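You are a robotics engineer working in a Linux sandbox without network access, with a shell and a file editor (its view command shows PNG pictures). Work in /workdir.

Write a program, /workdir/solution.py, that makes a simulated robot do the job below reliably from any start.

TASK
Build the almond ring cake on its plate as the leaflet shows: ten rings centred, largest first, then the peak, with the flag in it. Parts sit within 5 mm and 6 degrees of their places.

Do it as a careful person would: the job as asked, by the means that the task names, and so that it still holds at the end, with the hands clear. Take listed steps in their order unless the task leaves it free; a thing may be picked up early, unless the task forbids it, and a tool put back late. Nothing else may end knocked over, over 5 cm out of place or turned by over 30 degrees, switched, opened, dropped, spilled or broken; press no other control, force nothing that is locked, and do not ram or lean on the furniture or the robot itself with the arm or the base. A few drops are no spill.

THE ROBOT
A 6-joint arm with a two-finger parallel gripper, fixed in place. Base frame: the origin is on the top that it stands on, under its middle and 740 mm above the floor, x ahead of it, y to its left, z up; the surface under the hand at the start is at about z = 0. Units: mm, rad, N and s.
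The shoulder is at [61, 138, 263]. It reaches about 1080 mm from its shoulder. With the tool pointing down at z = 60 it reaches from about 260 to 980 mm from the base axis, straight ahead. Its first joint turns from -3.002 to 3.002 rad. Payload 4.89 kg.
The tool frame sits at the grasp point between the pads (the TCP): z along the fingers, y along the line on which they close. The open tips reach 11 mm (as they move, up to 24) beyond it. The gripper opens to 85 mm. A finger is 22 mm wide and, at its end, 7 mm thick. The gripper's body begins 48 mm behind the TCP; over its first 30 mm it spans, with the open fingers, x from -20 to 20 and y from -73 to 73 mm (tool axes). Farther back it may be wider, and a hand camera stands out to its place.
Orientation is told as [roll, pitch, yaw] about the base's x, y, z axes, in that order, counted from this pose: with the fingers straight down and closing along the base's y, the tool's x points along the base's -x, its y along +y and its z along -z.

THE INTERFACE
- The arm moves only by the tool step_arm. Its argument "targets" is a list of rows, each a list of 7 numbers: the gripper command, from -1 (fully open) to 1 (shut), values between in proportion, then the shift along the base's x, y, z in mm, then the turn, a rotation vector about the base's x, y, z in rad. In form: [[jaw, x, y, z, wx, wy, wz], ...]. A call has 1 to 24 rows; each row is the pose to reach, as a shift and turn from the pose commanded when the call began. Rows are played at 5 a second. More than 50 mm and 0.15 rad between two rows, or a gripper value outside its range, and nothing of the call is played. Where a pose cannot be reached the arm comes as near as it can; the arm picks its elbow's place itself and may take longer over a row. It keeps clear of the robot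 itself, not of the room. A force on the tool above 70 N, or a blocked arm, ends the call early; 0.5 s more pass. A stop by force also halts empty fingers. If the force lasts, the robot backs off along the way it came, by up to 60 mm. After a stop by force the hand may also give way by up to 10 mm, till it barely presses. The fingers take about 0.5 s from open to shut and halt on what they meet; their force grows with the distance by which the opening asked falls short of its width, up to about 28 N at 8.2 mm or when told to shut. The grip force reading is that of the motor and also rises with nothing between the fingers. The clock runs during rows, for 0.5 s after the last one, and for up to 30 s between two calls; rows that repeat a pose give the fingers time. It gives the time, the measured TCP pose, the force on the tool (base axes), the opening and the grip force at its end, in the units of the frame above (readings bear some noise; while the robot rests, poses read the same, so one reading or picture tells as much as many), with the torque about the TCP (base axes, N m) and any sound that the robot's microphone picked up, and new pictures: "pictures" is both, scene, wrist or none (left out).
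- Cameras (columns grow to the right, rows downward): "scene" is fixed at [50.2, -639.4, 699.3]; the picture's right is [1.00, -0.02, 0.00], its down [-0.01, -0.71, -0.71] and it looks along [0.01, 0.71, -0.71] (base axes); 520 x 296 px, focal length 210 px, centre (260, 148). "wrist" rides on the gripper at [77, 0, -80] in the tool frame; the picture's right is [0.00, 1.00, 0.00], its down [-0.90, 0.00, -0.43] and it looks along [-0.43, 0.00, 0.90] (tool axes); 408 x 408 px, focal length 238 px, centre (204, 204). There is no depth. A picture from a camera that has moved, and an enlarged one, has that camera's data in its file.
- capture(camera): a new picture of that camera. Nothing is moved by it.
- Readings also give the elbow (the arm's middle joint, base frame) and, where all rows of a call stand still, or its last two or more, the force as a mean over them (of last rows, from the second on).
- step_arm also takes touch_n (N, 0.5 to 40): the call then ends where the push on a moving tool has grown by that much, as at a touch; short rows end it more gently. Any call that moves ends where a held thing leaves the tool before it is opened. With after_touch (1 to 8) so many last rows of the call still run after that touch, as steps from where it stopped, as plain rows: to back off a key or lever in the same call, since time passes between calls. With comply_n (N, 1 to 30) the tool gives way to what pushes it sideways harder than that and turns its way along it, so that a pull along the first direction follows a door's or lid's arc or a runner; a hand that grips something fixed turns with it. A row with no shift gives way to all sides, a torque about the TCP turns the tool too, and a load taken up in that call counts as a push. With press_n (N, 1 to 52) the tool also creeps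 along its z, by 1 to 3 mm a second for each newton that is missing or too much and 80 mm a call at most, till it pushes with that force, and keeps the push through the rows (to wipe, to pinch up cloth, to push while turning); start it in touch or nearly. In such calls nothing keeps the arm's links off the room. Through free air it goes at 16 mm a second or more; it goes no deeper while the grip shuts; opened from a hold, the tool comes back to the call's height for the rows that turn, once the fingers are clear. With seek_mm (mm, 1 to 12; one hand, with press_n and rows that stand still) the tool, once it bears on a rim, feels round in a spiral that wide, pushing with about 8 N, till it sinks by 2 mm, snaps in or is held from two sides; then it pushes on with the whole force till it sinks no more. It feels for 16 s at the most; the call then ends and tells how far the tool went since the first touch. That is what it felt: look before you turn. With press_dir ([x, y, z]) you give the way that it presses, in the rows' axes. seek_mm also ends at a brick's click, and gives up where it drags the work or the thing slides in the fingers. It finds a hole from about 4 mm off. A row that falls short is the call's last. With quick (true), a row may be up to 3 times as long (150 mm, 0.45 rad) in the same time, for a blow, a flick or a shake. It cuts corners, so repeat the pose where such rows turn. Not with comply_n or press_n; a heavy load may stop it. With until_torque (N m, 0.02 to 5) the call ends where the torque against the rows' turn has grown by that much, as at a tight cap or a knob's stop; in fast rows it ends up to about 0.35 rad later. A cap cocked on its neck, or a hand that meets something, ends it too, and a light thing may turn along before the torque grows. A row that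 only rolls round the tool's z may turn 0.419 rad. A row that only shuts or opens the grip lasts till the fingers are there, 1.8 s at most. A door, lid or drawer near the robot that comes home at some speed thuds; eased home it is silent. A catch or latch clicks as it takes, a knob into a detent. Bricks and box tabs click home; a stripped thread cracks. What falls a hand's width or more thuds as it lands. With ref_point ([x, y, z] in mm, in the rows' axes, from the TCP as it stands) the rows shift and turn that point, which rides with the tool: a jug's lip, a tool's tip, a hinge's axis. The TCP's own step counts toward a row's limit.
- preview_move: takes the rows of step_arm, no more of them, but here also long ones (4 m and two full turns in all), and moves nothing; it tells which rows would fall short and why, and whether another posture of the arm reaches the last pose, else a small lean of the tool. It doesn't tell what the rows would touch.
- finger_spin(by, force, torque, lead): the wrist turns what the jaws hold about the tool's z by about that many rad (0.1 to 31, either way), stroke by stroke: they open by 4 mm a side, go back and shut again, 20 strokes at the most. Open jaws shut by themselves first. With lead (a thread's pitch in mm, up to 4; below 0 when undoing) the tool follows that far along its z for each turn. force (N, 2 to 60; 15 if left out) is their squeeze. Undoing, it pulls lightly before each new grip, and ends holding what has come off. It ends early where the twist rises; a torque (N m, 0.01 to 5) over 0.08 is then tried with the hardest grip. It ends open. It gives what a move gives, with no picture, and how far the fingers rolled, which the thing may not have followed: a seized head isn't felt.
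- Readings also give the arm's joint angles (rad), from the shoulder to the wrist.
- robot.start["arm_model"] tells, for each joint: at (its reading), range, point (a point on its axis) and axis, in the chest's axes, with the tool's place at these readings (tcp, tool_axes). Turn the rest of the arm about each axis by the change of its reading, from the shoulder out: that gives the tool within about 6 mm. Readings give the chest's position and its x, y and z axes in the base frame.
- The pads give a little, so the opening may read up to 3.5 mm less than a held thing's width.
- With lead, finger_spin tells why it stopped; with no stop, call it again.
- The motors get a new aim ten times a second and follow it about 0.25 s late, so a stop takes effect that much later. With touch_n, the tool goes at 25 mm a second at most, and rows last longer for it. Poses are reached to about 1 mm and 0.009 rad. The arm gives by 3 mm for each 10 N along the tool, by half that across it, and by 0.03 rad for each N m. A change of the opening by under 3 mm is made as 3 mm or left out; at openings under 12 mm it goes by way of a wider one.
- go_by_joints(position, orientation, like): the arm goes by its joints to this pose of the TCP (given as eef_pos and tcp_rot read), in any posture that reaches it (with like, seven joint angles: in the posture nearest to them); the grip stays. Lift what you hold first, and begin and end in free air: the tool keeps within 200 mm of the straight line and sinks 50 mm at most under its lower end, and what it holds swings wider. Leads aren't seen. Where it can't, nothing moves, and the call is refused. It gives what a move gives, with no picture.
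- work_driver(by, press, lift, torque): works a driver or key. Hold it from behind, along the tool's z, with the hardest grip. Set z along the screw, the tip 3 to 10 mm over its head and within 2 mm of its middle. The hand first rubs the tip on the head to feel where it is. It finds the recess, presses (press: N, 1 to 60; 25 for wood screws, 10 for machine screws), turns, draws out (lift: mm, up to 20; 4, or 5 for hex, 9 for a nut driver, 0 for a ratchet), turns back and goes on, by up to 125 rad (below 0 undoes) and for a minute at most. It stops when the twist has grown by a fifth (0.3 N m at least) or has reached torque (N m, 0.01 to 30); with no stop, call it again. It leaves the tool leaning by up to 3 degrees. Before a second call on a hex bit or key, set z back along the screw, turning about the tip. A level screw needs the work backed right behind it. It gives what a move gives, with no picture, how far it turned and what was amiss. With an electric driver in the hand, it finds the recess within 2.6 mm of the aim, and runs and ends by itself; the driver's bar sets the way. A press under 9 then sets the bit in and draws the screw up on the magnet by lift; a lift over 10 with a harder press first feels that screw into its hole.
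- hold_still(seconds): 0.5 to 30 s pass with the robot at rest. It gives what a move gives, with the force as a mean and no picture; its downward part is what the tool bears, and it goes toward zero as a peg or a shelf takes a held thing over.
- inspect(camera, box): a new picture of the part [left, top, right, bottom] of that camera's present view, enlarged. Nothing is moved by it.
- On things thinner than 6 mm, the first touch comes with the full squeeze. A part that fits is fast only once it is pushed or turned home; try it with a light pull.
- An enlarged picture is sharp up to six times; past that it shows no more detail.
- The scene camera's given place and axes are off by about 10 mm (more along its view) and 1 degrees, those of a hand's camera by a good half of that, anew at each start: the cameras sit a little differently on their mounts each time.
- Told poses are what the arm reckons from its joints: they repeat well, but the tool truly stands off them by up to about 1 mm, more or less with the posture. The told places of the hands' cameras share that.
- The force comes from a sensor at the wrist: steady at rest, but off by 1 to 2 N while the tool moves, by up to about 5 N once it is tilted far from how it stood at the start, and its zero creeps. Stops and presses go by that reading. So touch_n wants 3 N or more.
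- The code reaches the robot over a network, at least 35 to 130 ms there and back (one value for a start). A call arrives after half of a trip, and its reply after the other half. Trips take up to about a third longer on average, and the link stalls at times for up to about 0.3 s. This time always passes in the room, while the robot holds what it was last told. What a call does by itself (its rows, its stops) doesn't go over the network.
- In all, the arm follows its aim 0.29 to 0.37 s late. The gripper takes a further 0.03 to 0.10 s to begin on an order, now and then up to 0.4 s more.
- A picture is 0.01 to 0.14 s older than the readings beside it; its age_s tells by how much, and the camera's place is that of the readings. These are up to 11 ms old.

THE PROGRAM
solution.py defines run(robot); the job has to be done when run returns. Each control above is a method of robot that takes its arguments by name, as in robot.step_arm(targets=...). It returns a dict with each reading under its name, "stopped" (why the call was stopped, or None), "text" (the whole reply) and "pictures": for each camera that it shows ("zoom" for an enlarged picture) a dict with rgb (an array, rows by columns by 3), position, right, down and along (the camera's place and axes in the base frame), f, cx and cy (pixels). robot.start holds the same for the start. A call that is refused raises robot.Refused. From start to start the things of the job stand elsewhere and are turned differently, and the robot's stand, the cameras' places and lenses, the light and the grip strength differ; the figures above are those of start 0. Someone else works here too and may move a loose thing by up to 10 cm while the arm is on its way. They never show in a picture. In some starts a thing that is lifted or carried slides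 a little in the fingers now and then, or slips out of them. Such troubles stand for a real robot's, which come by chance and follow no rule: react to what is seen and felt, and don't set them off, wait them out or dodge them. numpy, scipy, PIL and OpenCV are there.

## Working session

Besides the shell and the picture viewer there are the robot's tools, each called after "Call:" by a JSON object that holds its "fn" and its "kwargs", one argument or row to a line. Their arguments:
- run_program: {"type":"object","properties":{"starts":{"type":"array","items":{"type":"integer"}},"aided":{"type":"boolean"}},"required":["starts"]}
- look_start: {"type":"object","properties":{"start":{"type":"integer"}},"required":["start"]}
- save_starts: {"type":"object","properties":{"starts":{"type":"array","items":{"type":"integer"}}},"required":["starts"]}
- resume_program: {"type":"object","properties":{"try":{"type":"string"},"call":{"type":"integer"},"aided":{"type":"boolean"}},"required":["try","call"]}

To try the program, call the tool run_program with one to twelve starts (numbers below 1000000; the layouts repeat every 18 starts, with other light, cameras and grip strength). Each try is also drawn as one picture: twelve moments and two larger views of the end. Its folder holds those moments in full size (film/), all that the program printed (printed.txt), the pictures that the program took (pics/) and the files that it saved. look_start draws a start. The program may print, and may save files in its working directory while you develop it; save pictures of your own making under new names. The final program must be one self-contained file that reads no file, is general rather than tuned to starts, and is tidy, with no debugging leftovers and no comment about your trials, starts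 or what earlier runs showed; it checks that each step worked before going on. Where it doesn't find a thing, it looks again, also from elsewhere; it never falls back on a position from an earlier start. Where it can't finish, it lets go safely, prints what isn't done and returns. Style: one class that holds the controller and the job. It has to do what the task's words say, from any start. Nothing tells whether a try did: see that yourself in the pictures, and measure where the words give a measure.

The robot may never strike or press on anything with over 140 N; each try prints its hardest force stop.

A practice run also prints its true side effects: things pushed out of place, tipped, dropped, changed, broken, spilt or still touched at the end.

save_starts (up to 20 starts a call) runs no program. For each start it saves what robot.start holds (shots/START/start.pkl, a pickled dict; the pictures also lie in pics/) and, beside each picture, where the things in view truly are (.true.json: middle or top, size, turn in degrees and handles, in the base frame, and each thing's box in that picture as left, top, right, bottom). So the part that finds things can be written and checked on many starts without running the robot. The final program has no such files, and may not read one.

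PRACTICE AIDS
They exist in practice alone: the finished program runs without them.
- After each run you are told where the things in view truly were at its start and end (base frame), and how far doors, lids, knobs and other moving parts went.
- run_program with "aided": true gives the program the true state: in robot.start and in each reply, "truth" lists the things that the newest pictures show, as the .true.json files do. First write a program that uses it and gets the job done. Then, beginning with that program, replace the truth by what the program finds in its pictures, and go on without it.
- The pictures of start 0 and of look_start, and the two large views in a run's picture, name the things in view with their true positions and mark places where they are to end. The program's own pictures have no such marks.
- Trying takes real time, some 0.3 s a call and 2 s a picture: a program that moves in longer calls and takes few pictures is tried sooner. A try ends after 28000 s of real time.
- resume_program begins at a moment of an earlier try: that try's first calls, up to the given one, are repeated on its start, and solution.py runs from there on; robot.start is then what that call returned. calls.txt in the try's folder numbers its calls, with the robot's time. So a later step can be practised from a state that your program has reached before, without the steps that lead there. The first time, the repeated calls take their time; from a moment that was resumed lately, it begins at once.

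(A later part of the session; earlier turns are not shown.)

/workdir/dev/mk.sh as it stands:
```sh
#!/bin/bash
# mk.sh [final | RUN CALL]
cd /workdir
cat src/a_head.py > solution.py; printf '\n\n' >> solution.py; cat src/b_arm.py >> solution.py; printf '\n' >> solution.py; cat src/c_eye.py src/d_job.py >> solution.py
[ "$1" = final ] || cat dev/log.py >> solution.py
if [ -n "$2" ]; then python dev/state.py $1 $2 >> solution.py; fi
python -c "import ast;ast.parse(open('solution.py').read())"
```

```bash
cd /workdir && cp -r src src_v8 && dev/mk.sh final && awk 'length>115' solution.py; python -m pyflakes solution.py 2>&1 | head; sed -n 1,600p solution.py
```

```text
python3.13: No module named pyflakes
"""Builds the almond ring cake: ten rings on the plate, largest first, then the peak and the flag.

All parts are found with the hand camera by fitting their outlines to the pictures. The camera's
mount is calibrated on the plate's blue line. Poses are 4 x 4 matrices; units are mm, rad and N.
"""
import contextlib
import itertools
from types import SimpleNamespace as Record

import cv2
import numpy as np
from scipy import ndimage
from scipy.spatial.transform import Rotation

UP = np.array([0.0, 0.0, 1.0])
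TOOL_DOWN = np.diag([-1.0, 1.0, -1.0, 1.0])
FULLY_OPEN, FINGER_WIDTH = 85.0, 22.0
CAMERA_AT = np.array([77.0, 0.0, -80.0])
CLEAR_SIGHT = np.array([-0.18, 0.0, 0.984])     # middle of the view that the fingers leave free
SIGHT_UPRIGHT = 0.18                            # the pitch at which that view goes straight down
SHOULDER_OUT, SHOULDER_RADIUS = 138.0, 81.0     # the ball that swings round with the first joint
PLINTH = np.array([(-165.0, -232.0, 0.0), (165.0, 145.0, 100.0)])       # the robot's own stand
MAST, MAST_RADIUS = np.array([-85.0, -175.0]), 54.0                     # with the gap that the arm keeps
BAKED, RED, BLUE, CRUST = range(4)              # colour channels; the last is BAKED in linear light

# Round parts have their origin in the middle of their underside; profiles are (radius, height).
BOARD_TOP = 8.0
PLATE_RADIUS, PLATE_TOP, PLATE_LINE = 95.0, 30.0, 87.4
PLATE_PROFILE = np.array([(40, -PLATE_TOP), (40, -6), (PLATE_RADIUS, -4), (PLATE_RADIUS, 0)])
RING_RADII = range(70, 20, -5)
RING_WALL, RING_HEIGHT = 17.0, 16.0
RING_PROFILE = np.array([(-17, 0), (-17.2, 8.5), (-15.2, 13.4), (-11, 16), (-6, 16), (-2.2, 13.5),
                         (0, 9), (-0.2, 0)])
PEAK_PROFILE = np.array([(18.9, 0), (19, 10), (17.4, 15.3), (14.8, 19.8), (9.2, 23.8), (4, 25)])
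PEAK_RADIUS, PEAK_HEIGHT, PEAK_BORE, PEAK_DOME = 19, 25.0, 2.6, 23.3

# The flag has its origin in its bead, z up the pole and x along the cloth.
BEAD_RADIUS, BEAD_HALF, POLE_RADIUS, PIN_END, POLE_END = 6.5, 7.0, 2.0, -26.5, 40.0
CLOTH_X, CLOTH_Z = (2.0, 12.0, 16.3, 35.2), (14.5, 24.3, 28.6, 38.5)
CLOTH_MIDDLE = np.array([19.0, 0.0, 26.5])
HOLDER_RADIUS, HOLDER_TOP = 10.0, 28.0

# The leaflet has its origin in the middle of its foot edge, x to the reader's right, y behind it.
LEAFLET_HALF, LEAFLET_LENGTH, LEAFLET_DEPTH = 210.0, 307.0, 197.0
LEAFLET_SLOPE = np.array([0.0, np.sin(np.pi / 6), np.cos(np.pi / 6)])
LEAFLET_DRAWINGS = {25: (-160, -80), 45: (0, 80, 160), 58: (-160, -80), 115: range(-160, 161, 80),
                    145: range(-160, 161, 80), 232: (-80, 0, 80, 160)}   # way up the sheet: xs
LEAFLET_GUTTER = 40.0                           # from a drawing's middle to blank paper

# Viewpoints: (heading, distance from the arm, yaw) over the work top; (distance, yaw, lean, side).
AHEAD = ((0.5, 480, 1.4), (0.45, 800, 0.0), (0.0, 800, 0.0), (0.15, 480, 2.5))
TO_THE_RIGHT = ((-0.4, 450, 1.4), (-0.55, 620, 0.0), (-1.1, 430, 0.0))
CALIBRATION = ((0, 230, 2.2, 0, 0), (0, 200, 1.1, -0.45, 0), (0, 380, 0.3, 0, 0), (0, 200, 0, 0.3, 0.45),
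               (120, 280, 0, 0, 0), (-120, 280, 0, 0, 0), (0, 200, -0.8, -0.3, -0.3), (0, 230, -1.9, 0, 0))
ALL_SIDES = ((0, 0.8), (0.6, 0), (0, -0.8), (-0.7, 0))

# How far a fit may go from its start: shifts, turns, and the squash between the pads.
ANYHOW = (30, 30, 10, 0.3, 0.3, 0.5, 0)
FLAT = (30, 30, 20, 0.02, 0.02, 0.5, 0)
LEVEL = (30, 30, 2, 0.02, 0.02, 0.5, 0)
PINCHED_CAKE = (4, 0.6, 4, 0.02, 0.2, 0.03, 0.015)
PINCHED_FLAG = (4, 0.6, 4, 0.1, 0.2, 0.1, 0)
LIKELY, SURE, CERTAIN = 0.4, 0.6, 0.8           # shares of an outline that the pictures bear out
HOLE = 0.33                                     # so much darker than its rim is a hole at least
SAFE_HEIGHT, HOVER, LIFT = 460.0, 40.0, 32.0
APPROACH, LET_GO = 22.0, 3.0                    # heights over its seat: a part is checked, then let go
UPRIGHT, LYING = 0.075, 0.7                     # tilts
TOUCH, SETTLING_ROWS = 4.0, 2
WEAK, FIRM = 4.7, 6.5                           # grip forces: too unsteady, and the least to aim at
TILTS = (0.0, 0.2, -0.2, 0.4, -0.4, 0.55, -0.55, 0.7, -0.7)


def unit(v):
    return v / (np.linalg.norm(v, axis=-1, keepdims=True) + 1e-12)


def pose(position=(0, 0, 0), turn=(0, 0, 0)):
    """The pose at a position, turned by a rotation vector."""
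    result = np.eye(4)
    result[:3, :3] = cv2.Rodrigues(np.array(turn, float))[0]
    result[:3, 3] = position
    return result


def spin(yaw=0.0, pitch=0.0, roll=0.0):
    return pose(turn=(0, 0, yaw)) @ pose(turn=(0, pitch, 0)) @ pose(turn=(roll, 0, 0))


def carry_over(frame, points):
    """Points of a frame, told in the frame's parent."""
    return np.asarray(points, float) @ frame[:3, :3].T + frame[:3, 3]


def local(frame, points):
    return (np.asarray(points, float) - frame[:3, 3]) @ frame[:3, :3]


def tilt_of(frame):
    return np.arccos(np.clip(frame[2, 2], -1, 1))


def righted(frame):
    """The frame after the least turn about its origin that sets its z upright."""
    result = pose(turn=unit(np.cross(frame[:3, 2], UP)) * tilt_of(frame)) @ frame
    result[:3, 3] = frame[:3, 3]
    return result


def spokes(count):
    angles = np.linspace(0, 2 * np.pi, count, endpoint=False)
    return np.stack([np.cos(angles), np.sin(angles), np.zeros(count)], 1)


def grid(xs, ys, zs):
    return np.array(list(itertools.product(xs, ys, zs)), float)


def balls(centres, radius):
    return np.column_stack([centres, np.full(len(centres), radius)])


def tip_reach(opening):
    """How far the finger tips reach beyond the TCP; they swing forward as they close."""
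    return np.sqrt(57.0 ** 2 - (opening / 2 - 6) ** 2) - 32.8


def make_part(kind, radius, seat=0.0):
    """A part with its height over the plate, its profile and the balls (x, y, z, radius) in it."""
    profile = None
    if kind == "ring":
        profile = RING_PROFILE + (radius, 0)
        body = balls(spokes(int(radius * 0.7)) * (radius - 8.5) + 8 * UP, 8.5)
    elif kind == "peak":
        profile = PEAK_PROFILE
        body = np.vstack([balls(spokes(10) * 11 + 8 * UP, 8), balls([15 * UP], 10)])
    elif kind == "flag":
        body = np.vstack([balls(grid([0], [0], np.linspace(-24, 38, 16)), 2), balls([0 * UP], 6.5),
                          balls(grid(np.linspace(4, 33, 8), [0], np.linspace(15.5, 37.5, 6)), 1)])
    else:
        profile, body = PLATE_PROFILE, None
    name = f"{2 * radius} mm ring" if kind == "ring" else kind
    return Record(kind=kind, name=name, radius=radius, seat=seat, profile=profile, body=body,
                  pose=None)


def round_outline(part, eye):
    """The silhouette of a ring or the peak: points and outward normals, in the part's frame."""
    radial = spokes(96 if part.radius > 40 else 72)
    slope = np.arctan2(part.profile[:, 0] - (radial @ eye)[:, None], eye[2] - part.profile[:, 1])
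    sides = [(slope.argmax(1), 1)] + [(slope.argmin(1), -1)] * (part.kind == "ring")
    points, normals = [], []
    for corner, sign in sides:
        angle = slope[np.arange(len(radial)), corner][:, None]
        points.append(radial * part.profile[corner, :1] + UP * part.profile[corner, 1:])
        normals.append(sign * (radial * np.cos(angle) + UP * np.sin(angle)))
    points, normals = np.vstack(points), np.vstack(normals)
    sight = unit(points - eye)
    depths = np.linspace(-45, 45, 46)[:, None]
    probes = (points + 0.7 * normals)[:, None] + sight[:, None] * depths
    hidden = (round_distance(part, probes, exact=True) < 0).any(1)
    points, normals = points[~hidden], normals[~hidden]
    if part.kind == "peak" and unit(eye)[2] > 0.96:
        points = np.vstack([points, spokes(32) * PEAK_BORE + 23.5 * UP])
        normals = np.vstack([normals, -spokes(32)])
    return points, normals, np.full(len(points), CRUST)


def round_distance(part, points, exact=False):
    """Distance of points from a round part, below zero inside; without exact, corners are square."""
    radius, height = np.hypot(points[..., 0], points[..., 1]), points[..., 2]
    outer, inner = part.radius, part.radius - RING_WALL if part.kind == "ring" else -part.radius
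    if exact and part.kind == "ring":
        outer = np.interp(height, part.profile[:3:-1, 1], part.profile[:3:-1, 0])
        inner = np.interp(height, part.profile[:4, 1], part.profile[:4, 0])
    elif exact:
        outer = np.interp(height, part.profile[:, 1], part.profile[:, 0])
    across = np.maximum(radius - outer, inner - radius)
    along = np.maximum(height - part.profile[:, 1].max(), part.profile[:, 1].min() - height)
    outside = np.hypot(np.maximum(across, 0), np.maximum(along, 0))
    return outside + np.minimum(np.maximum(across, along), 0)


def edge_normals(points, tangents, outward, eye):
    normals = unit(np.cross(tangents, points - eye))
    return normals * np.sign((normals * outward).sum(-1, keepdims=True))


def plate_outline(eye):
    """The middle of the plate's broad blue line."""
    radial = spokes(180)
    points = radial * PLATE_LINE
    return points, edge_normals(points, np.cross(UP, radial), radial, eye), np.full(180, BLUE)


def edge_on(eye, angle):
    """Whether an eye, told in the flag's frame, is within an angle of the cloth's plane."""
    return abs(unit(eye - CLOTH_MIDDLE)[1]) < angle


def flag_outline(eye):
    """The sides and ends of pin, bead and pole, and the borders of the cloth's red fields."""
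    side = unit(np.cross(UP, eye))
    pieces = []
    for radius, low, high in ((POLE_RADIUS, PIN_END + 4, -BEAD_HALF - 2),
                              (BEAD_RADIUS, 1 - BEAD_HALF, BEAD_HALF - 1),
                              (POLE_RADIUS, BEAD_HALF + 2, POLE_END - 1)):
        for sign in (-1, 1):
            points = np.outer(np.linspace(low, high, 10), UP) + sign * radius * side
            pieces.append((points, UP, sign * side, BAKED))
    pieces.append((PIN_END * UP + np.outer([-0.4, 0, 0.4], side), side, -UP, BAKED))
    across = np.array([1.0, 0.0, 0.0])
    for (x0, x1), (z0, z1) in itertools.product(np.reshape(CLOTH_X, (2, 2)), np.reshape(CLOTH_Z, (2, 2))):
        xs, zs = np.arange(x0 + 2, x1 - 1, 2.5), np.linspace(z0 + 1.5, z1 - 1.5, 4)
        pieces += [(grid(xs, [0], [z0]), across, -UP, RED), (grid(xs, [0], [z1]), across, UP, RED),
                   (grid([x1], [0], zs), UP, across, RED)]
        if x0 > POLE_RADIUS:
            pieces.append((grid([x0], [0], zs), UP, -across, RED))
    points = np.vstack([piece[0] for piece in pieces])
    normals = np.vstack([edge_normals(*piece[:3], eye) for piece in pieces])
    channels = np.concatenate([np.full(len(piece[0]), piece[3]) for piece in pieces])
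    probes = points[:, None] + unit(points - eye)[:, None] * np.linspace(-30, 30, 41)[:, None]
    hidden = ((np.hypot(probes[..., 0], probes[..., 1]) < BEAD_RADIUS - 0.5)
              & (abs(probes[..., 2]) < BEAD_HALF + 0.5)).any(1)
    if edge_on(eye, 0.2):
        hidden |= channels == RED
    return points[~hidden], normals[~hidden], channels[~hidden]


def outline(part, eye):
    if part.kind == "plate":
        return plate_outline(eye)
    return flag_outline(eye) if part.kind == "flag" else round_outline(part, eye)


def camera_pose(picture):
    axes = np.stack([picture["right"], picture["down"], picture["along"]], 1)
    return pose(picture["position"], Rotation.from_matrix(axes).as_rotvec())


def white_balance(picture):
    """Gains that bring the brightest things in a picture to the same light grey at every start."""
    colours = picture["rgb"].reshape(-1, 3).astype(np.float32)
    colours = colours[colours.max(1) < 250]
    return 225 / colours[colours.min(1) >= np.percentile(colours.min(1), 97)].mean(0)


def brownness(rgb):
    red, green, blue = np.moveaxis(rgb, 2, 0)
    return np.minimum(red - blue, 2.5 * (green - blue))


def sample(image, pixels):
    """An image's values at pixel places of any shape; zero outside it."""
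    if not pixels.size:
        return np.zeros(pixels.shape[:-1] + image.shape[2:], np.float32)
    flat = np.clip(pixels.reshape(-1, pixels.shape[-2], 2), -9, 9999).astype(np.float32)
    values = cv2.remap(image, flat, None, cv2.INTER_LINEAR)
    return values.reshape(pixels.shape[:-1] + image.shape[2:])


def pinch(frame, tilt, width, depth):
    """The tool pose that closes along the frame's y on its origin, the tips depth below that.

    The tool leans by tilt about the closing line; the origin stays well within the pads.
    """
    side, slope = (1 if tilt >= 0 else -1), np.tan(abs(tilt)) + 1e-9
    down, inward = np.array([-np.sin(tilt), 0, np.cos(tilt)]), side * np.array([np.cos(tilt), 0, np.sin(tilt)])
    corner = np.array([-side * FINGER_WIDTH / 2, 0, tip_reach(width)])
    span = (-depth * slope, min(depth / slope, FINGER_WIDTH / np.cos(tilt) - depth * slope))
    return frame @ spin(0, tilt) @ TOOL_DOWN @ pose(depth * down - corner - np.mean(span) * inward)


def hand_boxes(opening):
    """Point sets in the tool frame whose hulls cover the fingers and their links."""
    gap, tip = opening / 2, tip_reach(opening)
    finger = [grid((-12, 12), (gap - 0.8, gap + 8), (tip + 0.5, tip - 40)),
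              np.vstack([grid((-10, 10), (gap, gap + 13), [tip - 8]),
                         grid((-15, 15), (gap - 2, gap + 18), (tip - 36, tip - 60))]),
              np.vstack([grid((-19, 19), (gap - 2, gap + 34), [tip - 45]),
                         grid((-19, 19), (min(gap - 2, 22), 73), [-60])])]
    return finger + [box * (1, -1, 1) for box in finger] + [grid((-23, 23), (-35, 35), (-48, -62))]


def finger_balls(opening):
    gap, tip = opening / 2, tip_reach(opening)
    finger = np.vstack([balls(grid((-8, 0, 8), [gap + 3.5], tip - np.array([3.5, 10, 17])), 3.5),
                        balls(grid((-5, 5), [gap + 6], (tip - 25, tip - 35)), 6),
                        balls(grid([0], [gap + 13], [tip - 50]), 15)])
    return np.vstack([finger, finger * (1, -1, 1, 1)])


def hand_balls(opening):
    """Balls in the tool frame that cover fingers, gripper and camera."""
    return np.vstack([finger_balls(opening), balls(grid([0], (-50, -17, 17, 50), [-62]), 25),
                      balls(grid([0], [0], (-100, -130, -160, -195)), 43),
                      balls([CAMERA_AT + (4, 0, -9)], 27), balls([(50, 0, -105)], 18)])


def part_distance(part, points, exact=False):
    """Distance of points (base frame) from a part."""
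    points = local(part.pose, points)
    if part.kind != "flag":
        return round_distance(part, points, exact)
    x, y, z = np.moveaxis(points, -1, 0)

    def beyond(value, low, high):
        return np.maximum(np.maximum(low - value, value - high), 0)

    radius = np.hypot(x, y)
    pole = np.hypot(radius, beyond(z, PIN_END + 2, POLE_END - 2)) - POLE_RADIUS
    bead = np.hypot(np.maximum(radius - 4, 0), beyond(z, 2.5 - BEAD_HALF, BEAD_HALF - 2.5)) - 2.5
    cloth = np.sqrt(beyond(x, 0, CLOTH_X[-1]) ** 2 + y ** 2 + beyond(z, CLOTH_Z[0], CLOTH_Z[-1]) ** 2)
< truncated lines 314-340 >
...t and its stand fill."""
    points = local(leaflet, points)
    section = points[..., 1:]
    corners = np.array([(0, 0), LEAFLET_LENGTH * LEAFLET_SLOPE[1:], (LEAFLET_DEPTH, 0)])
    nearest, inside = np.inf, True
    for first, second in zip(corners[:-1], corners[1:]):
        side, offset = second - first, section - first
        share = np.clip(offset @ side / (side @ side), 0, 1)
        nearest = np.minimum(nearest, np.linalg.norm(offset - share[..., None] * side, axis=-1))
        inside = inside & (side[0] * offset[..., 1] < side[1] * offset[..., 0])
    return np.hypot(np.where(inside, 0, nearest), np.maximum(abs(points[..., 0]) - LEAFLET_HALF, 0))




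class CakeBuilder:
    """Drives the arm and the hand camera through the job. A step that fails raises RuntimeError."""

    def __init__(self, robot):
        self.robot = robot
        self.reading = robot.start
        self.arm = self.measure_arm(robot.start)
        self.opening = FULLY_OPEN               # as asked
        self.firmness = None                    # grip force for each mm that the fingers fall short
        self.mount = np.eye(4)                  # the camera's true pose in its told one
        self.hand_in_camera = np.linalg.inv(camera_pose(robot.start["pictures"]["wrist"])) @ self.hand
        self.gains = white_balance(robot.start["pictures"]["wrist"])
        self.leaflet = self.leaflet_home = None
        self.least_swing = min(robot.start["joint angles"][0] - 0.05, -0.25)    # till the leaflet is found
        self.plate = make_part("plate", PLATE_RADIUS)
        rings = [make_part("ring", radius, level * RING_HEIGHT) for level, radius in enumerate(RING_RADII)]
        self.peak = make_part("peak", PEAK_RADIUS, len(rings) * RING_HEIGHT)
        self.flag = make_part("flag", 45, self.peak.seat + PEAK_HEIGHT + BEAD_HALF)
        self.parts = rings + [self.peak, self.flag]
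        self.level = 0                          # so many parts are in their places
        self.tries = 0                          # at the next part
        self.misses_with_hold = 0
        self.cake_in_doubt = False
        self.held = None
        self.hold = None                        # the held part's pose in the tool frame
        self.holder = np.zeros((0, 4))          # balls that fill the flag's holder
        self.snags = np.zeros((0, 4))           # balls where the fingers have met something
        self.dead_ends = []                     # places of the wrist where the arm got no farther
        self.first_places = []

    # ------------------------------------------------------------------ the arm and the room

    @staticmethod
    def measure_arm(start):
        model = start["arm_model"]
        point, axis = np.array(model["point"], float), np.array(model["axis"], float)

        def link(first, second):
            return np.linalg.norm(np.cross(point[second] - point[first], axis[1]))

        return Record(base=point[0] + start["chest position"], upper=link(1, 3), fore=link(3, 4),
                      upper_offset=(point[1] - point[0]) @ axis[1],
                      fore_offset=(point[3] - point[0]) @ axis[1],
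                      offset=(point[5] - point[0]) @ axis[1],
                      wrist=abs((point[6] - point[5]) @ axis[5]),
                      hand=(np.array(model["tcp"]) - point[5]) @ axis[6],
                      limits=np.delete(np.array(model["range"], float), 2, axis=0))

    @property
    def hand(self):
        return pose(self.reading["eef_pos"]) @ spin(*self.reading["tcp_rot"][::-1]) @ TOOL_DOWN

    def posture(self, hands):
        """For an array of tool poses: wrist angles, whether the arm gets there, balls on its links."""
        arm = self.arm
        centre = hands[:, :3, 3] - arm.hand * hands[:, :3, 2] - arm.base
        spread = np.maximum(np.hypot(centre[:, 0], centre[:, 1]), arm.offset + 1)
        swing = np.arctan2(centre[:, 1], centre[:, 0]) - np.arcsin(arm.offset / spread)
        ahead = np.stack([np.cos(swing), np.sin(swing), 0 * swing], 1)
        left = np.cross(UP, ahead)
        turn = np.stack([ahead, left, 0 * ahead + UP], 1) @ hands[:, :3, :3] @ TOOL_DOWN[:3, :3]
        pitch = np.arctan2(turn[:, 0, 2], turn[:, 2, 2])
        roll = np.arcsin(np.clip(-turn[:, 1, 2], -1, 1))
        twist = np.arctan2(turn[:, 1, 0], turn[:, 1, 1])
        out = np.sqrt(spread ** 2 - arm.offset ** 2) - arm.wrist * np.cos(pitch)
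        high = centre[:, 2] + arm.wrist * np.sin(pitch)
        stretch = (out ** 2 + high ** 2 - arm.upper ** 2 - arm.fore ** 2) / (2 * arm.upper * arm.fore)
        bend = np.arccos(np.clip(stretch, -1, 1))
        lean = np.arctan2(out, high) - np.arctan2(arm.fore * np.sin(bend), arm.upper + arm.fore * np.cos(bend))
        joints = np.stack([swing, lean, bend, lean + bend - pitch, np.pi / 2 - roll, -twist], 1)
        able = ((joints > arm.limits[:, 0] + 0.12) & (joints < arm.limits[:, 1] - 0.12)).all(1)
        able &= (bend > 0.25) & (abs(roll) < 1.15) & (swing > self.least_swing)
        able &= (out > 90) & (np.hypot(out, high) > 180) & ((lean > -0.25) | (swing < 0.3))   # its own body
        elbow = arm.upper * (ahead * np.sin(lean)[:, None] + UP * np.cos(lean)[:, None])
        wrist = ahead * out[:, None] + UP * high[:, None]
        links = [(left * arm.upper_offset, elbow + left * arm.upper_offset, 52, 16),
                 (elbow + left * 25, elbow + left * (arm.upper_offset + 10), 58, 5),
                 (elbow + left * arm.fore_offset, wrist + left * arm.fore_offset, 42, 16),
                 (wrist - left * 15, wrist + left * arm.offset, 43, 7),
                 (wrist + left * arm.offset + 0.1 * (wrist + left * arm.offset - centre), centre, 43, 5)]
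        centres = np.concatenate([np.linspace(a, b, count, axis=1) for a, b, _, count in links], 1)
        radii = np.concatenate([np.full(count, radius) for _, _, radius, count in links])
        able &= (mast_distance(centres + arm.base) > radii).all(1)
        for dead_end in self.dead_ends:
            able &= np.linalg.norm(centre - dead_end, axis=1) > 35
        return Record(angles=np.stack([swing, pitch, roll, twist], 1), able=able, wrist=centre,
                      centres=centres + arm.base, radii=radii)

    def swing_limit(self, leaflet, margin):
        """How far the first joint may turn to the right before the shoulder nears a leaflet."""
        swings = np.linspace(0, -np.pi, 180)
        shoulders = self.arm.base + SHOULDER_OUT * np.stack([-np.sin(swings), np.cos(swings), 0 * swings], 1)
        return swings[leaflet_distance(leaflet, shoulders) < SHOULDER_RADIUS + margin].max(initial=-np.pi)

    def note_leaflet(self, leaflet):
        """Notes the leaflet's place, and keeps the shoulder well off it if it stands in its sweep."""
        in_sweep = self.swing_limit(leaflet, 5.0) > -np.pi
        self.leaflet, self.least_swing = leaflet, self.swing_limit(leaflet, 12.0) if in_sweep else -np.pi

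    def things(self, but=None):
        return [part for part in [self.plate] + self.parts
                if part.pose is not None and part is not self.held and part is not but]

    def distance_from_things(self, points, but=None):
        nearest = np.full(points.shape[:-1], np.inf)
        for part in self.things(but):
            nearest = np.minimum(nearest, part_distance(part, points))
        return nearest

    def clearance(self, hands, opening=None, at_work=False):
        """For tool poses: the room round arm, hand and load; minus infinity if out of reach.

        At work the fingers and the load are meant to be near the parts and the table.
        """
        hands = np.asarray(hands)
        opening = self.opening if opening is None else opening
        shape, close = hand_balls(opening), len(finger_balls(opening))
        if self.held is not None:
            load = np.column_stack([carry_over(self.hold, self.held.body[:, :3]), self.held.body[:, 3]])
            shape, close = np.vstack([load, shape]), close + len(load)
        arm = self.posture(hands)
        centres = shape[:, :3] @ hands[:, :3, :3].transpose(0, 2, 1) + hands[:, None, :3, 3]
        centres, radii = np.concatenate([centres, arm.centres], 1), np.append(shape[:, 3], arm.radii)
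        first = close if at_work else 0
        room = np.minimum(self.distance_from_things(centres[:, first:]), centres[:, first:, 2] - BOARD_TOP)
        room = np.minimum((room - radii[first:]).min(1),
                          (stand_distance(centres[:, :len(shape)]) - shape[:, 3]).min(1))
        if self.leaflet is not None:
            room = np.minimum(room, (leaflet_distance(self.leaflet, centres) - radii).min(1))
        return np.where(arm.able, room, -np.inf)

    # ------------------------------------------------------------------ moving

    def play(self, hands, touch=None, let_go=False):
        """Moves through tool poses, and opens at the last if asked; tells whether a touch ended it."""
        steps = [(self.opening, hand) for hand in hands + hands[-1:] * SETTLING_ROWS]
        steps += [(min(self.reading["opening"] + 12, FULLY_OPEN), hands[-1])] * 2 * let_go
        extra = {} if touch is None else {"touch_n": touch}
        for first in range(0, len(steps), 24):
            now, rows = self.hand, []
            for opening, hand in steps[first:first + 24]:
                turn = Rotation.from_matrix(hand[:3, :3] @ now[:3, :3].T).as_rotvec()
                rows.append([1 - 2 * opening / FULLY_OPEN, *(hand - now)[:3, 3], *turn])
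            self.reading = self.robot.step_arm(targets=np.array(rows).tolist(), **extra)
            if opening != self.opening and not self.reading["stopped"]:
                self.held.pose, self.held, self.opening = hand @ self.hold, None, opening
            if self.held is not None and not self.holding():
                self.lose()
            if self.reading["stopped"] and touch is None:
                raise RuntimeError(f"a move ended early ({self.reading['stopped']})")
            if self.reading["stopped"]:
                return True
            if np.linalg.norm((self.hand - hand)[:3, 3]) > 8:
                self.dead_ends.append(self.posture(self.hand[None]).wrist[0])
                raise RuntimeError("the arm fell short of its goal")
        return False

    def line(self, start, goal, step):
        """Tool poses along a straight line, with the wrist's joints turning evenly."""
        first, last = self.posture(np.array([start, goal])).angles
        shift = goal[:3, 3] - start[:3, 3]
        count = int(np.ceil(max(np.linalg.norm(shift) / step, abs(last - first).sum() / 0.125, 1)))
        shares = np.arange(1, count + 1) / count
        hands = []
        for share in shares:
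            swing, pitch, roll, twist = first + share * (last - first)
            hands.append(pose(start[:3, 3] + share * shift) @ spin(swing, pitch, roll) @ spin(twist) @ TOOL_DOWN)
        return hands

    def move(self, goal, step=20.0, touch=None):
        return self.play(self.line(self.hand, goal, step), touch)

    def rise(self, by, step=10.0):
        """Goes straight up, by as much of the way as the arm's reach allows."""
        heights = np.linspace(0, by, int(np.ceil(by / step)) + 1)[1:]
        hands = np.array([pose(height * UP) @ self.hand for height in heights])
        self.play(list(hands[np.logical_and.accumulate(self.posture(hands).able | (heights <= 30))]))

    def route(self, start, goal):
        """A clear way: up, across and down. A load is carried low, a free hand goes the short way."""
        ends = self.clearance([start, goal])
        low, end = start[2, 3], goal[2, 3]
        lifts = np.array([0, 20, 45, 80, 125, 180, 250, 330])
        loaded = self.held is not None
        step, margin = (28, 10) if loaded else (42, 20)

        def cost(heights):
            first, second = heights
            if loaded:
                return first + second + 2 * abs(first - second)
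            across = np.linalg.norm(goal[:2, 3] - start[:2, 3])
            return first - low + abs(second - end) + np.hypot(across, first - second)

        seconds = np.unique(np.append(low + lifts, end + lifts))
        for first, second in sorted(itertools.product(low + lifts, seconds), key=cost):
            corners = [start, pose((first - low) * UP) @ start, pose((second - end) * UP) @ goal, goal]
            way = []
            for a, b in zip(corners[:-1], corners[1:]):
                if not np.allclose(a, b):
                    way += self.line(a, b, 12)
            room = self.clearance(way + [goal])
            if room[np.isfinite(room).argmax():].min() > min(margin, ends[np.isfinite(ends)].min(initial=99) - 2):
                return [hand for a, b in zip(corners[:-1], corners[1:]) if not np.allclose(a, b)
                        for hand in self.line(a, b, step) + [b]] or [goal]
        return None

    def travel(self, goal):
        """Goes to a pose by a clear way; if need be, by way of a place above it and farther out."""
        way, outward = self.route(self.hand, goal), unit((goal[:3, 3] - self.arm.base) * (1, 1, 0))
        for out, up in itertools.product((120, 240, -120), (60, 160)):
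            if way is None:
                stop = pose(out * outward + up * UP) @ goal
                legs = self.route(self.hand, stop), self.route(stop, goal)
                way = legs[0] + legs[1] if all(legs) and self.clearance([stop])[0] > 20 else None
        if way is None:
            raise RuntimeError("there is no clear way for the arm")
        self.play(way)

    def set_opening(self, opening, rows=2):
        self.opening = float(np.clip(opening, 0, FULLY_OPEN))
        row = [1 - 2 * self.opening / FULLY_OPEN] + [0.0] * 6
        self.reading = self.robot.step_arm(targets=[row] * rows)

    def holding(self):
        return self.reading["gripper_force"] > 1.0 and self.reading["opening"] > self.opening + 0.3

    def lose(self):
        """Notes that the held part is gone, about under where it was."""
        part, self.held = self.held, None
        position = (self.hand @ self.hold)[:3, 3]
        over_cake = self.on_plate(pose(position), self.parts[self.level].radius - PLATE_RADIUS)
        part.pose = pose((*position[:2], self.cake_top() if over_cake else BOARD_TOP))
        self.cake_in_doubt |= self.on_plate(part.pose, part.radius + 30)
        raise RuntimeError(f"the {part.name} slipped out of the fingers")


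    # ------------------------------------------------------------------ pictures

    def snap(self):
        return self.make_view(self.robot.capture(camera="wrist")["pictures"]["wrist"])

    def make_view(self, picture):
        told = camera_pose(picture)
        rgb = picture["rgb"] * self.gains
        red, green, blue = np.moveaxis(rgb, 2, 0)
        glare = 0.7 * np.maximum(red - 190, 0)      # in a bright picture, thin blue lines turn grey
        colours = np.dstack([brownness(rgb), red - 2 * green + blue, blue - 1.3 * red - glare,
```

```bash
cd /workdir && sed -n 312,342p solution.py; echo ...; sed -n 600,985p solution.py
```

```text
    cloth = np.sqrt(beyond(x, 0, CLOTH_X[-1]) ** 2 + y ** 2 + beyond(z, CLOTH_Z[0], CLOTH_Z[-1]) ** 2)
    return np.minimum(np.minimum(pole, bead), cloth - 0.5)


def end_to_end(hold):
    """Whether the flag, held so, has its pole along the line on which the fingers close."""
    return abs(hold[1, 2]) > 0.7


def headroom(hold):
    """How far above its seat the flag, held so, has to be let go, for the fingers to clear the peak."""
    fingers = finger_balls(2 * BEAD_RADIUS)
    centres = local(hold, fingers[:, :3]) + (BEAD_HALF + PEAK_DOME) * UP
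    squares = (PEAK_DOME + fingers[:, 3] + 3) ** 2 - (centres[:, :2] ** 2).sum(1)
    return (np.sqrt(squares[squares > 0]) - centres[squares > 0, 2]).max(initial=1.5)


def mast_distance(points):
    return np.linalg.norm(points[..., :2] - MAST, axis=-1) - MAST_RADIUS


def stand_distance(points):
    """Distance of points from the robot's plinth and the mast on it."""
    return np.minimum(np.linalg.norm(points - np.clip(points, *PLINTH), axis=-1), mast_distance(points))


def leaflet_distance(leaflet, points):
    """Distance of points from the wedge that the leaflet and its stand fill."""
    points = local(leaflet, points)
    section = points[..., 1:]
    corners = np.array([(0, 0), LEAFLET_LENGTH * LEAFLET_SLOPE[1:], (LEAFLET_DEPTH, 0)])
...
        colours = np.dstack([brownness(rgb), red - 2 * green + blue, blue - 1.3 * red - glare,
                             brownness(140 * (rgb / 140) ** 1.7)])
        return Record(told=told, focal=picture["f"], colours=colours, red=red,
                      centre=np.array([picture["cx"], picture["cy"]]) - 0.5,
                      hand=told @ self.hand_in_camera, opening=self.reading["opening"])

    def camera(self, view):
        return view.told @ self.mount

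    def project(self, view, points):
        seen = local(self.camera(view), points)
        return seen[..., :2] / np.maximum(seen[..., 2:], 1.0) * view.focal + view.centre

    def unproject(self, view, pixel, height):
        camera = self.camera(view)
        ray = camera[:3, :3] @ np.append((np.asarray(pixel) - view.centre) / view.focal, 1)
        return camera[:3, 3] + ray * (height - camera[2, 3]) / min(ray[2], -0.05)

    def mask(self, view, hulls):
        """A picture that is zero within the hulls of point sets, and one elsewhere."""
        free = np.ones(view.red.shape, np.float32)
        for points in hulls:
            pixels = np.clip(self.project(view, points), -9999, 9999).astype(np.int32)
            cv2.fillConvexPoly(free, cv2.convexHull(pixels), 0)
        return free

    def free_of_hand(self, view):
        return self.mask(view, [carry_over(view.hand, box) for box in hand_boxes(view.opening)])

    def table_colours(self, view):
        """The view's colours without the hand and the leaflet's drawings."""
        free = self.free_of_hand(view)
        if self.leaflet is not None:
            sheet = grid((-LEAFLET_HALF, LEAFLET_HALF), [0], [0])
            sheet = carry_over(self.leaflet, np.vstack([sheet, sheet + LEAFLET_LENGTH * LEAFLET_SLOPE]))
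            if local(self.camera(view), sheet)[:, 2].min() > 10:
                free *= self.mask(view, [sheet])
        return view.colours * free[..., None]

    def plan_view(self, view, image, corner, size, cell, height):
        """The image as it would lie on a level plane, in cells counted from a corner."""
        xs, ys = np.meshgrid(np.arange(size) * cell + corner[0], np.arange(size) * cell + corner[1])
        return sample(image, self.project(view, np.dstack([xs, ys, np.full(xs.shape, height)])))

    def viewpoint(self, target, distance, yaw, lean, side):
        """A clear tool pose that has the target in plain sight, turned as nearly as can be as asked."""
        heading = np.arctan2(*(target - self.arm.base)[1::-1])
        choices = sorted(itertools.product((0, 0.4, -0.4, 0.9, -0.9, 1.5, -1.5), (0, 0.15, 0.3, 0.45, 0.6),
                                           (0, 50, 120)), key=lambda c: abs(c[0]) + 3 * c[1] + c[2] / 40)
        hands = []
        for turn, outward, farther in choices:
            hand = spin(heading, -outward) @ spin(yaw + turn, lean + SIGHT_UPRIGHT, side) @ TOOL_DOWN
            hand[:3, 3] = target - hand[:3, :3] @ (CAMERA_AT + (distance + farther) * CLEAR_SIGHT)
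            hands.append(hand)
        return next((hand for hand, room in zip(hands, self.clearance(hands)) if room > 22), None)

    def look(self, *sights):
        """Pictures for (target, distance, yaw, lean, side), as far as the arm gets to take them."""
        views = []
        for sight in sights:
            hand = self.viewpoint(*sight)
            way = None if hand is None else self.route(self.hand, hand)
            if way is not None:
                self.play(way)
                views.append(self.snap())
        return views

    # ------------------------------------------------------------------ fitting outlines

    def stands_out(self, part, eye, points, channels):
        """Which lines of sight pass by the other baked parts, and do not end under the plate."""
        free = np.ones(len(points), bool)
        sight = unit(points - eye)
        if part is not self.plate:
            top = self.plate.pose[:3, 3] - eye
            crossings = sight * top[2] / np.minimum(sight[:, 2:], -0.01)
            free = (points[:, 2] > PLATE_TOP - 4) | (np.linalg.norm(crossings - top, axis=1) > PLATE_RADIUS)
        for other in self.things(but=part) + [self.held] * (self.held not in (None, part)):
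            middle = other.pose[:3, 3] + RING_HEIGHT / 2 * UP - eye
            depths = sight @ middle
            near = free & (channels != RED) & (middle @ middle - depths ** 2 < (other.radius + 8) ** 2)
            if other is not self.plate and near.any():
                depths = depths[near, None] + np.arange(-other.radius - 8, other.radius + 8, 3.0)
                probes = eye + sight[near, None] * depths[..., None]
                free[near] = (part_distance(other, probes, exact=True) > (other is self.flag)).all(1)
        return free

    def edges(self, view, part, frame, reach):
        """Seeks the part's outline in a view, up to reach on either side of where frame puts it."""
        eye = self.camera(view)[:3, 3]
        model, normals, channels = outline(part, local(frame, eye))
        points, normals = carry_over(frame, model), normals @ frame[:3, :3].T
        pixel = max(local(self.camera(view), frame[:3, 3])[2], 40) / view.focal
        half = int(np.ceil(max(reach / pixel, 1.5) * 2))
        offsets = np.arange(-half - 6, half + 7) * pixel / 2
        pixels = self.project(view, points[:, None] + normals[:, None] * offsets[:, None])
        free = sample(self.free_of_hand(view), pixels) > 0.99
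        rows = np.arange(len(points))
        values = sample(view.colours, pixels)[rows, :, channels]
        if part.kind in ("ring", "peak"):
            values = ndimage.grey_closing(values, (1, int(3.0 / pixel) | 1))      # fills in the icing
        if part is self.plate:
            width = max(2.0, 2.4 / pixel)
            drop = -ndimage.gaussian_filter1d(values, width, axis=1, order=2) * width ** 2
            plain = drop > 4.5
        else:
            drop = -ndimage.gaussian_filter1d(values, 1.5, axis=1, order=1) * 5
            plain = (drop > 14) & (np.roll(ndimage.maximum_filter1d(values, 5, axis=1), 3, axis=1) > 40)
        usable = ndimage.minimum_filter1d(free, 9, axis=1)
        seen = usable[:, half + 6].copy()
        seen[seen] = self.stands_out(part, eye, (points + 2.5 * pixel * normals)[seen], channels[seen])
        crest = (drop >= np.roll(drop, 1, axis=1)) & (drop >= np.roll(drop, -1, axis=1))
        strength = np.where(usable & crest & plain, drop, 0)
        strength *= 1 - 0.5 * (offsets / offsets[-7]) ** 2
        best = strength[:, 6:-6].argmax(1) + 6
        before, at, after = (drop[rows, best + shift] for shift in (-1, 0, 1))
        fine = np.clip((before - after) / (2 * np.minimum(before - 2 * at + after, -1e-6)), -0.5, 0.5)
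        found = seen & (strength[rows, best] > 0)
        places = points + normals * (offsets[best] + fine * pixel / 2)[:, None]
        return Record(model=model[found], normals=normals[found], places=places[found], pixel=pixel,
                      seen=seen.sum())

    @staticmethod
    def misses(edges, frame):
        return ((edges.places - carry_over(frame, edges.model)) * edges.normals).sum(1)

    def agreement(self, part, view, frame):
        """How many outline points a view could show, and how many of them it does show."""
        edges = self.edges(view, part, frame, 2.0)
        slack = 0.6 * edges.pixel + (0.9 if part is self.peak else 0.45)      # icing frays the peak's outline
        return edges.seen, (abs(self.misses(edges, frame)) < slack).sum()

    def fit(self, part, views, start, reach, doubt):
        """The pose near start that fits the views best, and how much of its outline they bear out.

        A held part moves about the pinch, in the tool's axes, and looks squashed between the pads.
        """
        pivot, prior, firmness = pose(start[:3, 3]), np.zeros(7), np.maximum(doubt, 1e-5) ** -2.0
        if part is self.held:
            pivot = views[0].hand @ pose((tip_reach(views[0].opening) - 5) * UP)
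            prior[6] = 3 * doubt[6]
        elif part is not self.flag:
            pivot, firmness[5] = start, 1e10        # a turn about a round part's axis does not show
        state = prior.copy()

        def placed(squash):
            change = np.diag([1, 1 - squash, 1, 1]) @ pose(state[:3], state[3:6])
            return pivot @ change @ np.linalg.inv(pivot) @ start

        for span in (reach, reach * 0.6, max(reach * 0.3, 2.0), 2.0):
            found = [self.edges(view, part, placed(state[6]), span) for view in views]
            for _ in range(3):
                frame = placed(state[6])
                matrix, vector = np.diag(firmness), (prior - state) * firmness
                for edges in found:
                    misses, normals = self.misses(edges, frame), edges.normals @ pivot[:3, :3]
                    arms = local(pivot, carry_over(frame, edges.model)) - state[:3]
                    slopes = np.column_stack([normals, np.cross(arms, normals), -(arms * normals)[:, 1]])
                    scale = 0.2 * span + 0.3 * edges.pixel
                    weights = 0.1 / scale ** 2 / (1 + (misses / scale) ** 2)
                    matrix += slopes.T @ (slopes * weights[:, None])
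                    vector += slopes.T @ (misses * weights)
                state += np.linalg.solve(matrix, vector)
        seen, met = np.sum([self.agreement(part, view, placed(state[6])) for view in views], axis=0)
        return Record(pose=placed(0.0), seen=seen, share=met / max(seen, 40))

    def settle(self, part, views, start, reach):
        """Fits a part at rest. A round one is taken to lie level unless a tilt fits clearly better."""
        if len(views) < 2:
            return self.fit(part, views, start, reach, LEVEL)
        if part is self.flag:
            return self.fit(part, views, start, reach, ANYHOW)
        flat = self.fit(part, views, righted(start), reach, FLAT)
        if part is self.plate or self.convincing(part, flat):
            return flat
        tilted = self.fit(part, views, start, reach, ANYHOW)
        return tilted if tilted.share > flat.share + 0.1 else flat

    def convincing(self, part, fit):
        """Whether a fit leaves no need to try others. A round part on its seat can only lie level."""
        on_seat = part is not self.flag and np.linalg.norm(fit.pose[:3, 3] - self.seat(part)) < 6
        return fit.share > (SURE if on_seat and fit.seen > 60 else CERTAIN)

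    def has_slid(self, before, after):
        """Whether the held part's markings have left the pixels that they had in an earlier view."""
        part, cover = self.held, np.zeros(before.red.shape, np.float32)
        centres = carry_over(before.hand @ self.hold, part.body[:, :3])
        radii = (part.body[:, 3] + 1) * before.focal / local(self.camera(before), centres)[:, 2].clip(30)
        for pixel, radius in zip(self.project(before, centres).astype(int).tolist(), radii):
            cv2.circle(cover, pixel, int(radius), 1, -1)
        marks = []
        for view in (before, after):
            tint = view.colours[..., RED if part is self.flag else BAKED].clip(0) / (view.red + 20)
            marks.append(cv2.morphologyEx(cv2.GaussianBlur(tint, (0, 0), 0.7), cv2.MORPH_BLACKHAT,
                                          np.ones((15, 15) if part is self.flag else (7, 7), np.uint8)))
        marked = (marks[0] > 0.2) & (cover * self.free_of_hand(before) > 0)
        return np.minimum(marks[1][marked] / marks[0][marked], 1).sum() < 0.58 * marked.sum()

    # ------------------------------------------------------------------ finding things

    def round_guesses(self, part, view, height):
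        """Places on a level where the view shows something like this round part."""
        cell, eye = 2.0, self.camera(view)[:3, 3]
        size = int(2.3 * max(eye[2] - height, 20) / cell)
        corner = self.unproject(view, view.centre * (1, 0.7), height)[:2] - size * cell / 2
        plate = part.kind == "plate"
        image = self.table_colours(view)[..., BLUE if plate else BAKED]
        plan = self.plan_view(view, image, corner, size, cell, height + (0 if plate else 9))
        inner, outer = -20 if part is self.peak else part.radius - RING_WALL, part.radius
        if plate:
            plan = 5 * np.clip(cv2.morphologyEx(plan, cv2.MORPH_TOPHAT, np.ones((5, 5), np.uint8)), 0, 30)
            inner, outer = PLATE_LINE - 3, PLATE_LINE + 3
        steps = np.arange(-(outer // cell) - 6, outer // cell + 7) * cell
        radius = np.hypot(*np.meshgrid(steps, steps))
        on = (radius >= inner) & (radius <= outer)
        off = (radius >= inner - 9) & (radius <= outer + 9) & ((radius < inner - 2) | (radius > outer + 2))
        response = cv2.filter2D(plan, -1, on / on.sum() - off / off.sum())
        guesses = []
        for _ in range(3):
            row, column = np.unravel_index(response.argmax(), response.shape)
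            if response[row, column] < 18:
                break
            guesses.append(pose((corner[0] + column * cell, corner[1] + row * cell, height)))
            cv2.circle(response, (int(column), int(row)), 8, 0, -1)
        return guesses

    def flag_guesses(self, view, views, heights):
        """Poses, lying or standing, that put the flag's cloth on a red patch of one of the views."""
        red = cv2.GaussianBlur(self.table_colours(view)[..., RED], (0, 0), 1.0)
        patches = cv2.morphologyEx((red > 55).astype(np.uint8), cv2.MORPH_CLOSE, np.ones((9, 9), np.uint8))
        _, _, stats, middles = cv2.connectedComponentsWithStats(patches)
        largest = np.argsort(-stats[1:, cv2.CC_STAT_AREA])[:3] + 1
        attitudes = [(0, 0)] + list(itertools.product((-np.pi / 2, np.pi / 2), (-0.4, 0, 0.4)))
        turns = np.array([spin(yaw, 0, tip) @ spin(roll)
                          for yaw in np.radians(range(0, 360, 8)) for tip, roll in attitudes])
        marks = ((RED, 1, grid((7, 21, 29), [0], (19, 34))),
                 (RED, -1, np.vstack([grid([14], [0], (19, 26.5, 34)), grid((7, 25), [0], (10, 26.5, 43))])),
                 (BAKED, 1, grid([0], [0], (-20, -13, -3, 3))),
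                 (BAKED, -0.5, grid((-8, 8), [0], (-20, -14))))
        images = [cv2.GaussianBlur(each.colours, (0, 0), 1.0) for each in views]
        scored = []
        for middle, height in itertools.product(middles[largest], heights):
            frames = turns.copy()
            frames[:, :3, 3] = self.unproject(view, middle, height) - turns[:, :3, :3] @ CLOTH_MIDDLE
            score = np.where(frames[:, 2, 3] > 0, 0.0, -np.inf)
            for (channel, sign, points), (each, image) in itertools.product(marks, zip(views, images)):
                places = points @ frames[:, :3, :3].transpose(0, 2, 1) + frames[:, None, :3, 3]
                score += sign * np.clip(sample(image, self.project(each, places))[..., channel], 0, 150).mean(1)
            scored += [(score[index], frames[index]) for index in np.argsort(-score)[:2]]
        return [frame for _, frame in sorted(scored, key=lambda pair: -pair[0])[:3]]

    def showing(self, views, frame):
        """Those of the views whose picture takes in a place."""
        return [view for view in views
                if (abs(self.project(view, frame[:3, 3]) - view.centre) < view.centre).all()]

    def spot(self, part, views, levels=(BOARD_TOP,)):
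        """Fits for a part that lies on one of the levels or near its last place, the best first."""
        guesses = [] if part.pose is None else [part.pose]
        for view in views:
            if part.kind == "flag":
                heights = [level + up for level in levels for up in (-4, 4, 14)]
                heights.append(HOLDER_TOP + BEAD_HALF + CLOTH_MIDDLE[2])
                heights += [carry_over(frame, CLOTH_MIDDLE)[2] for frame in guesses[:1]]
                guesses += self.flag_guesses(view, views, heights)
                continue
            for guess in (guess for level in levels for guess in self.round_guesses(part, view, level)):
                if all(np.linalg.norm(guess[:3, 3] - other[:3, 3]) > 5 for other in guesses):
                    guesses.append(guess)
        fits = []
        for guess in guesses:
            showing = self.showing(views, guess)
            if showing:
                fits.append(self.settle(part, showing, guess, 4.0 if part is self.flag else 8.0))
        return sorted((fit for fit in fits if self.possible(part, fit.pose)), key=lambda fit: -fit.share)

    def possible(self, part, frame):
        """Whether a part could be there without sinking into the table, the plate or the cake."""
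        if part is self.plate:
            return True
        body = carry_over(frame, part.body[:, :3])
        gaps = [part_distance(other, body, exact=True) for other in [self.plate] + self.parts[:self.level]
                if other is not part]
        return (np.min(gaps + [body[:, 2]], axis=0) - part.body[:, 3]).min() > -4.5

    def find_leaflet(self, views):
        """Finds the leaflet by its rows of brown drawings between blank gutters."""
        cell, size, pad = 7.0, 290, 45
        corner = np.array([-450.0, -1015.0])
        images = [cv2.GaussianBlur(np.clip(view.colours[..., BAKED], 0, 70), (0, 0), 1.5) for view in views]
        plans = {way: [self.plan_view(view, image, corner, size, cell, way * LEAFLET_SLOPE[2])
                       for view, image in zip(views, images)] for way in LEAFLET_DRAWINGS}
        masks = {way: [self.plan_view(view, self.free_of_hand(view), corner, size, cell, way * LEAFLET_SLOPE[2])
                       for view in views] for way in LEAFLET_DRAWINGS}

        def shifted(plan, shift):
            column, row = np.round(shift[:2] / cell).astype(int) + pad
            return plan[..., row:row + size - 2 * pad, column:column + size - 2 * pad]

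        inks = {way: np.array(plans[way]) * masks[way] for way in plans}
        blanks = {way: np.where(np.array(masks[way]) > 0.99, plans[way], 70).astype(np.float32) for way in plans}
        best, leaflet = 0.0, None
        for yaw in np.radians(np.arange(0, 360, 2.5)):
            turn, score = spin(yaw)[:3, :3], 0.0
            gutter = turn[:, 0] * LEAFLET_GUTTER
            for way, xs in LEAFLET_DRAWINGS.items():
                for x in xs:
                    place = turn @ (way * LEAFLET_SLOPE + (x, 0, 0))
                    blank = np.maximum(shifted(blanks[way], place - gutter), shifted(blanks[way], place + gutter))
                    score = score + np.maximum((shifted(inks[way], place) - blank).max(0), 0)
            if score.max() > best:
                row, column = np.unravel_index(score.argmax(), score.shape)
                foot = corner + (np.array([column, row]) + pad) * cell
                best, leaflet = score.max(), pose((*foot, 0)) @ spin(yaw)
        return leaflet if best > 15 * sum(len(xs) for xs in LEAFLET_DRAWINGS.values()) else None

    def holes(self, views, middle, reach):
        """Places on a level round a point, and how much they look like a hole in something brown."""
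        cell, size = 0.5, int(4 * reach)
        disc = cv2.getStructuringElement(cv2.MORPH_ELLIPSE, (21, 21))
        corner, darkness = middle[:2] - reach, np.inf
        for view in views:
            red, baked = (self.plan_view(view, image, corner, size, cell, middle[2])
                          for image in (view.red, view.colours[..., BAKED].copy()))
            around, brown = (cv2.morphologyEx(plan, cv2.MORPH_CLOSE, disc) for plan in (red, baked))
            depth = (brown > 20) * (around - red) / (around + 10)
            darkness = np.minimum(darkness, cv2.GaussianBlur(depth, (0, 0), 3))
        xs, ys = np.meshgrid(np.arange(size) * cell + corner[0], np.arange(size) * cell + corner[1])
        return np.dstack([xs, ys, np.full(xs.shape, middle[2])]).reshape(-1, 3), darkness.ravel()

    def find_holder(self, views):
        """Notes the flag's wooden holder, known by its black hole, if it stands near the flag."""
        places, darkness = self.holes(views, np.append(self.flag.pose[:2, 3], HOLDER_TOP), 70)
        darkness[self.distance_from_things(places - 10 * UP) < HOLDER_RADIUS - 1] = 0
        if darkness.max() > HOLE:
            wall = spokes(14) * (HOLDER_RADIUS - 2.5) + places[darkness.argmax()]
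            self.holder = balls(np.vstack([wall - depth * UP for depth in (2, 7, 12)]), 3.0)

    def find_mouth(self, view):
        """Brings the peak's place up to date by its hole; tells whether the view shows that."""
        mouth = carry_over(self.peak.pose, (PEAK_HEIGHT - 0.5) * UP)
        places, darkness = self.holes([view], mouth, 16)
        darkness[np.linalg.norm(places - mouth, axis=1) > 5] = 0
        if darkness.max() > HOLE:
            self.peak.pose = pose(places[darkness.argmax()] - mouth) @ self.peak.pose
        return darkness.max() > HOLE

    def calibrate(self, views):
        """Finds the camera's mount, and the plate, from views of the plate; tells how well they agree."""
        self.mount = np.eye(4)
        starts = [self.spot(self.plate, [view], PLATE_TOP + np.arange(-24, 25, 8)) for view in views]
        views, starts = list(itertools.compress(views, starts)), list(filter(None, starts))
        if len(views) < 5:
            return 0.0
        # The plate's thin inner line looks like the broad one of a plate that stands lower.
        starts = [max(fits, key=lambda fit: fit.share + fit.pose[2, 3] / 200).pose for fits in starts]
        origin = np.append(starts[0][:2, 3], PLATE_TOP)
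        starts = [np.linalg.inv(view.told) @ start for view, start in zip(views, starts)]
        doubt = np.array([100, 100, 1.5, 6, 6, 10, 0.015, 0.015, 0.015])
        state = np.zeros(9)
        for scale in (10.0, 3.0, 1.5, 0.5, 0.3):
            matrix, vector = np.diag(doubt ** -2), -state / doubt ** 2
            frame = pose(origin + state[:3])
            for view, start in zip(views, starts):
                camera = self.camera(view)
                edges = self.edges(view, self.plate, camera @ start if scale > 1 else frame, 2.5)
                misses, normals = self.misses(edges, frame), edges.normals @ camera[:3, :3]
                slopes = np.hstack([edges.normals, -normals, -np.cross(local(camera, edges.places), normals)])
                weights = 0.3 / (1 + (misses / scale) ** 2) / min(scale, 0.5) ** 2
                matrix += slopes.T @ (slopes * weights[:, None])
                vector += slopes.T @ (misses * weights)
            state += np.linalg.solve(matrix, vector)
            self.mount = pose(state[3:6], state[6:])
        self.plate.pose = pose(origin + state[:3])
        counts = np.array([self.agreement(self.plate, view, self.plate.pose) for view in views])
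        return np.sort(counts[:, 1] / np.maximum(counts[:, 0], 50))[1]       # one view may be too faint


    # ------------------------------------------------------------------ the first look, the leaflet

    def overview(self, places, swing=0.0, height=560):
        """Pictures of the work top from high up."""
        foot = self.arm.base * (1, 1, 0)
        return self.look(*[(foot + spin(heading + swing)[:3, 0] * distance, height, yaw, 0, 0)
                           for heading, distance, yaw in places])
```

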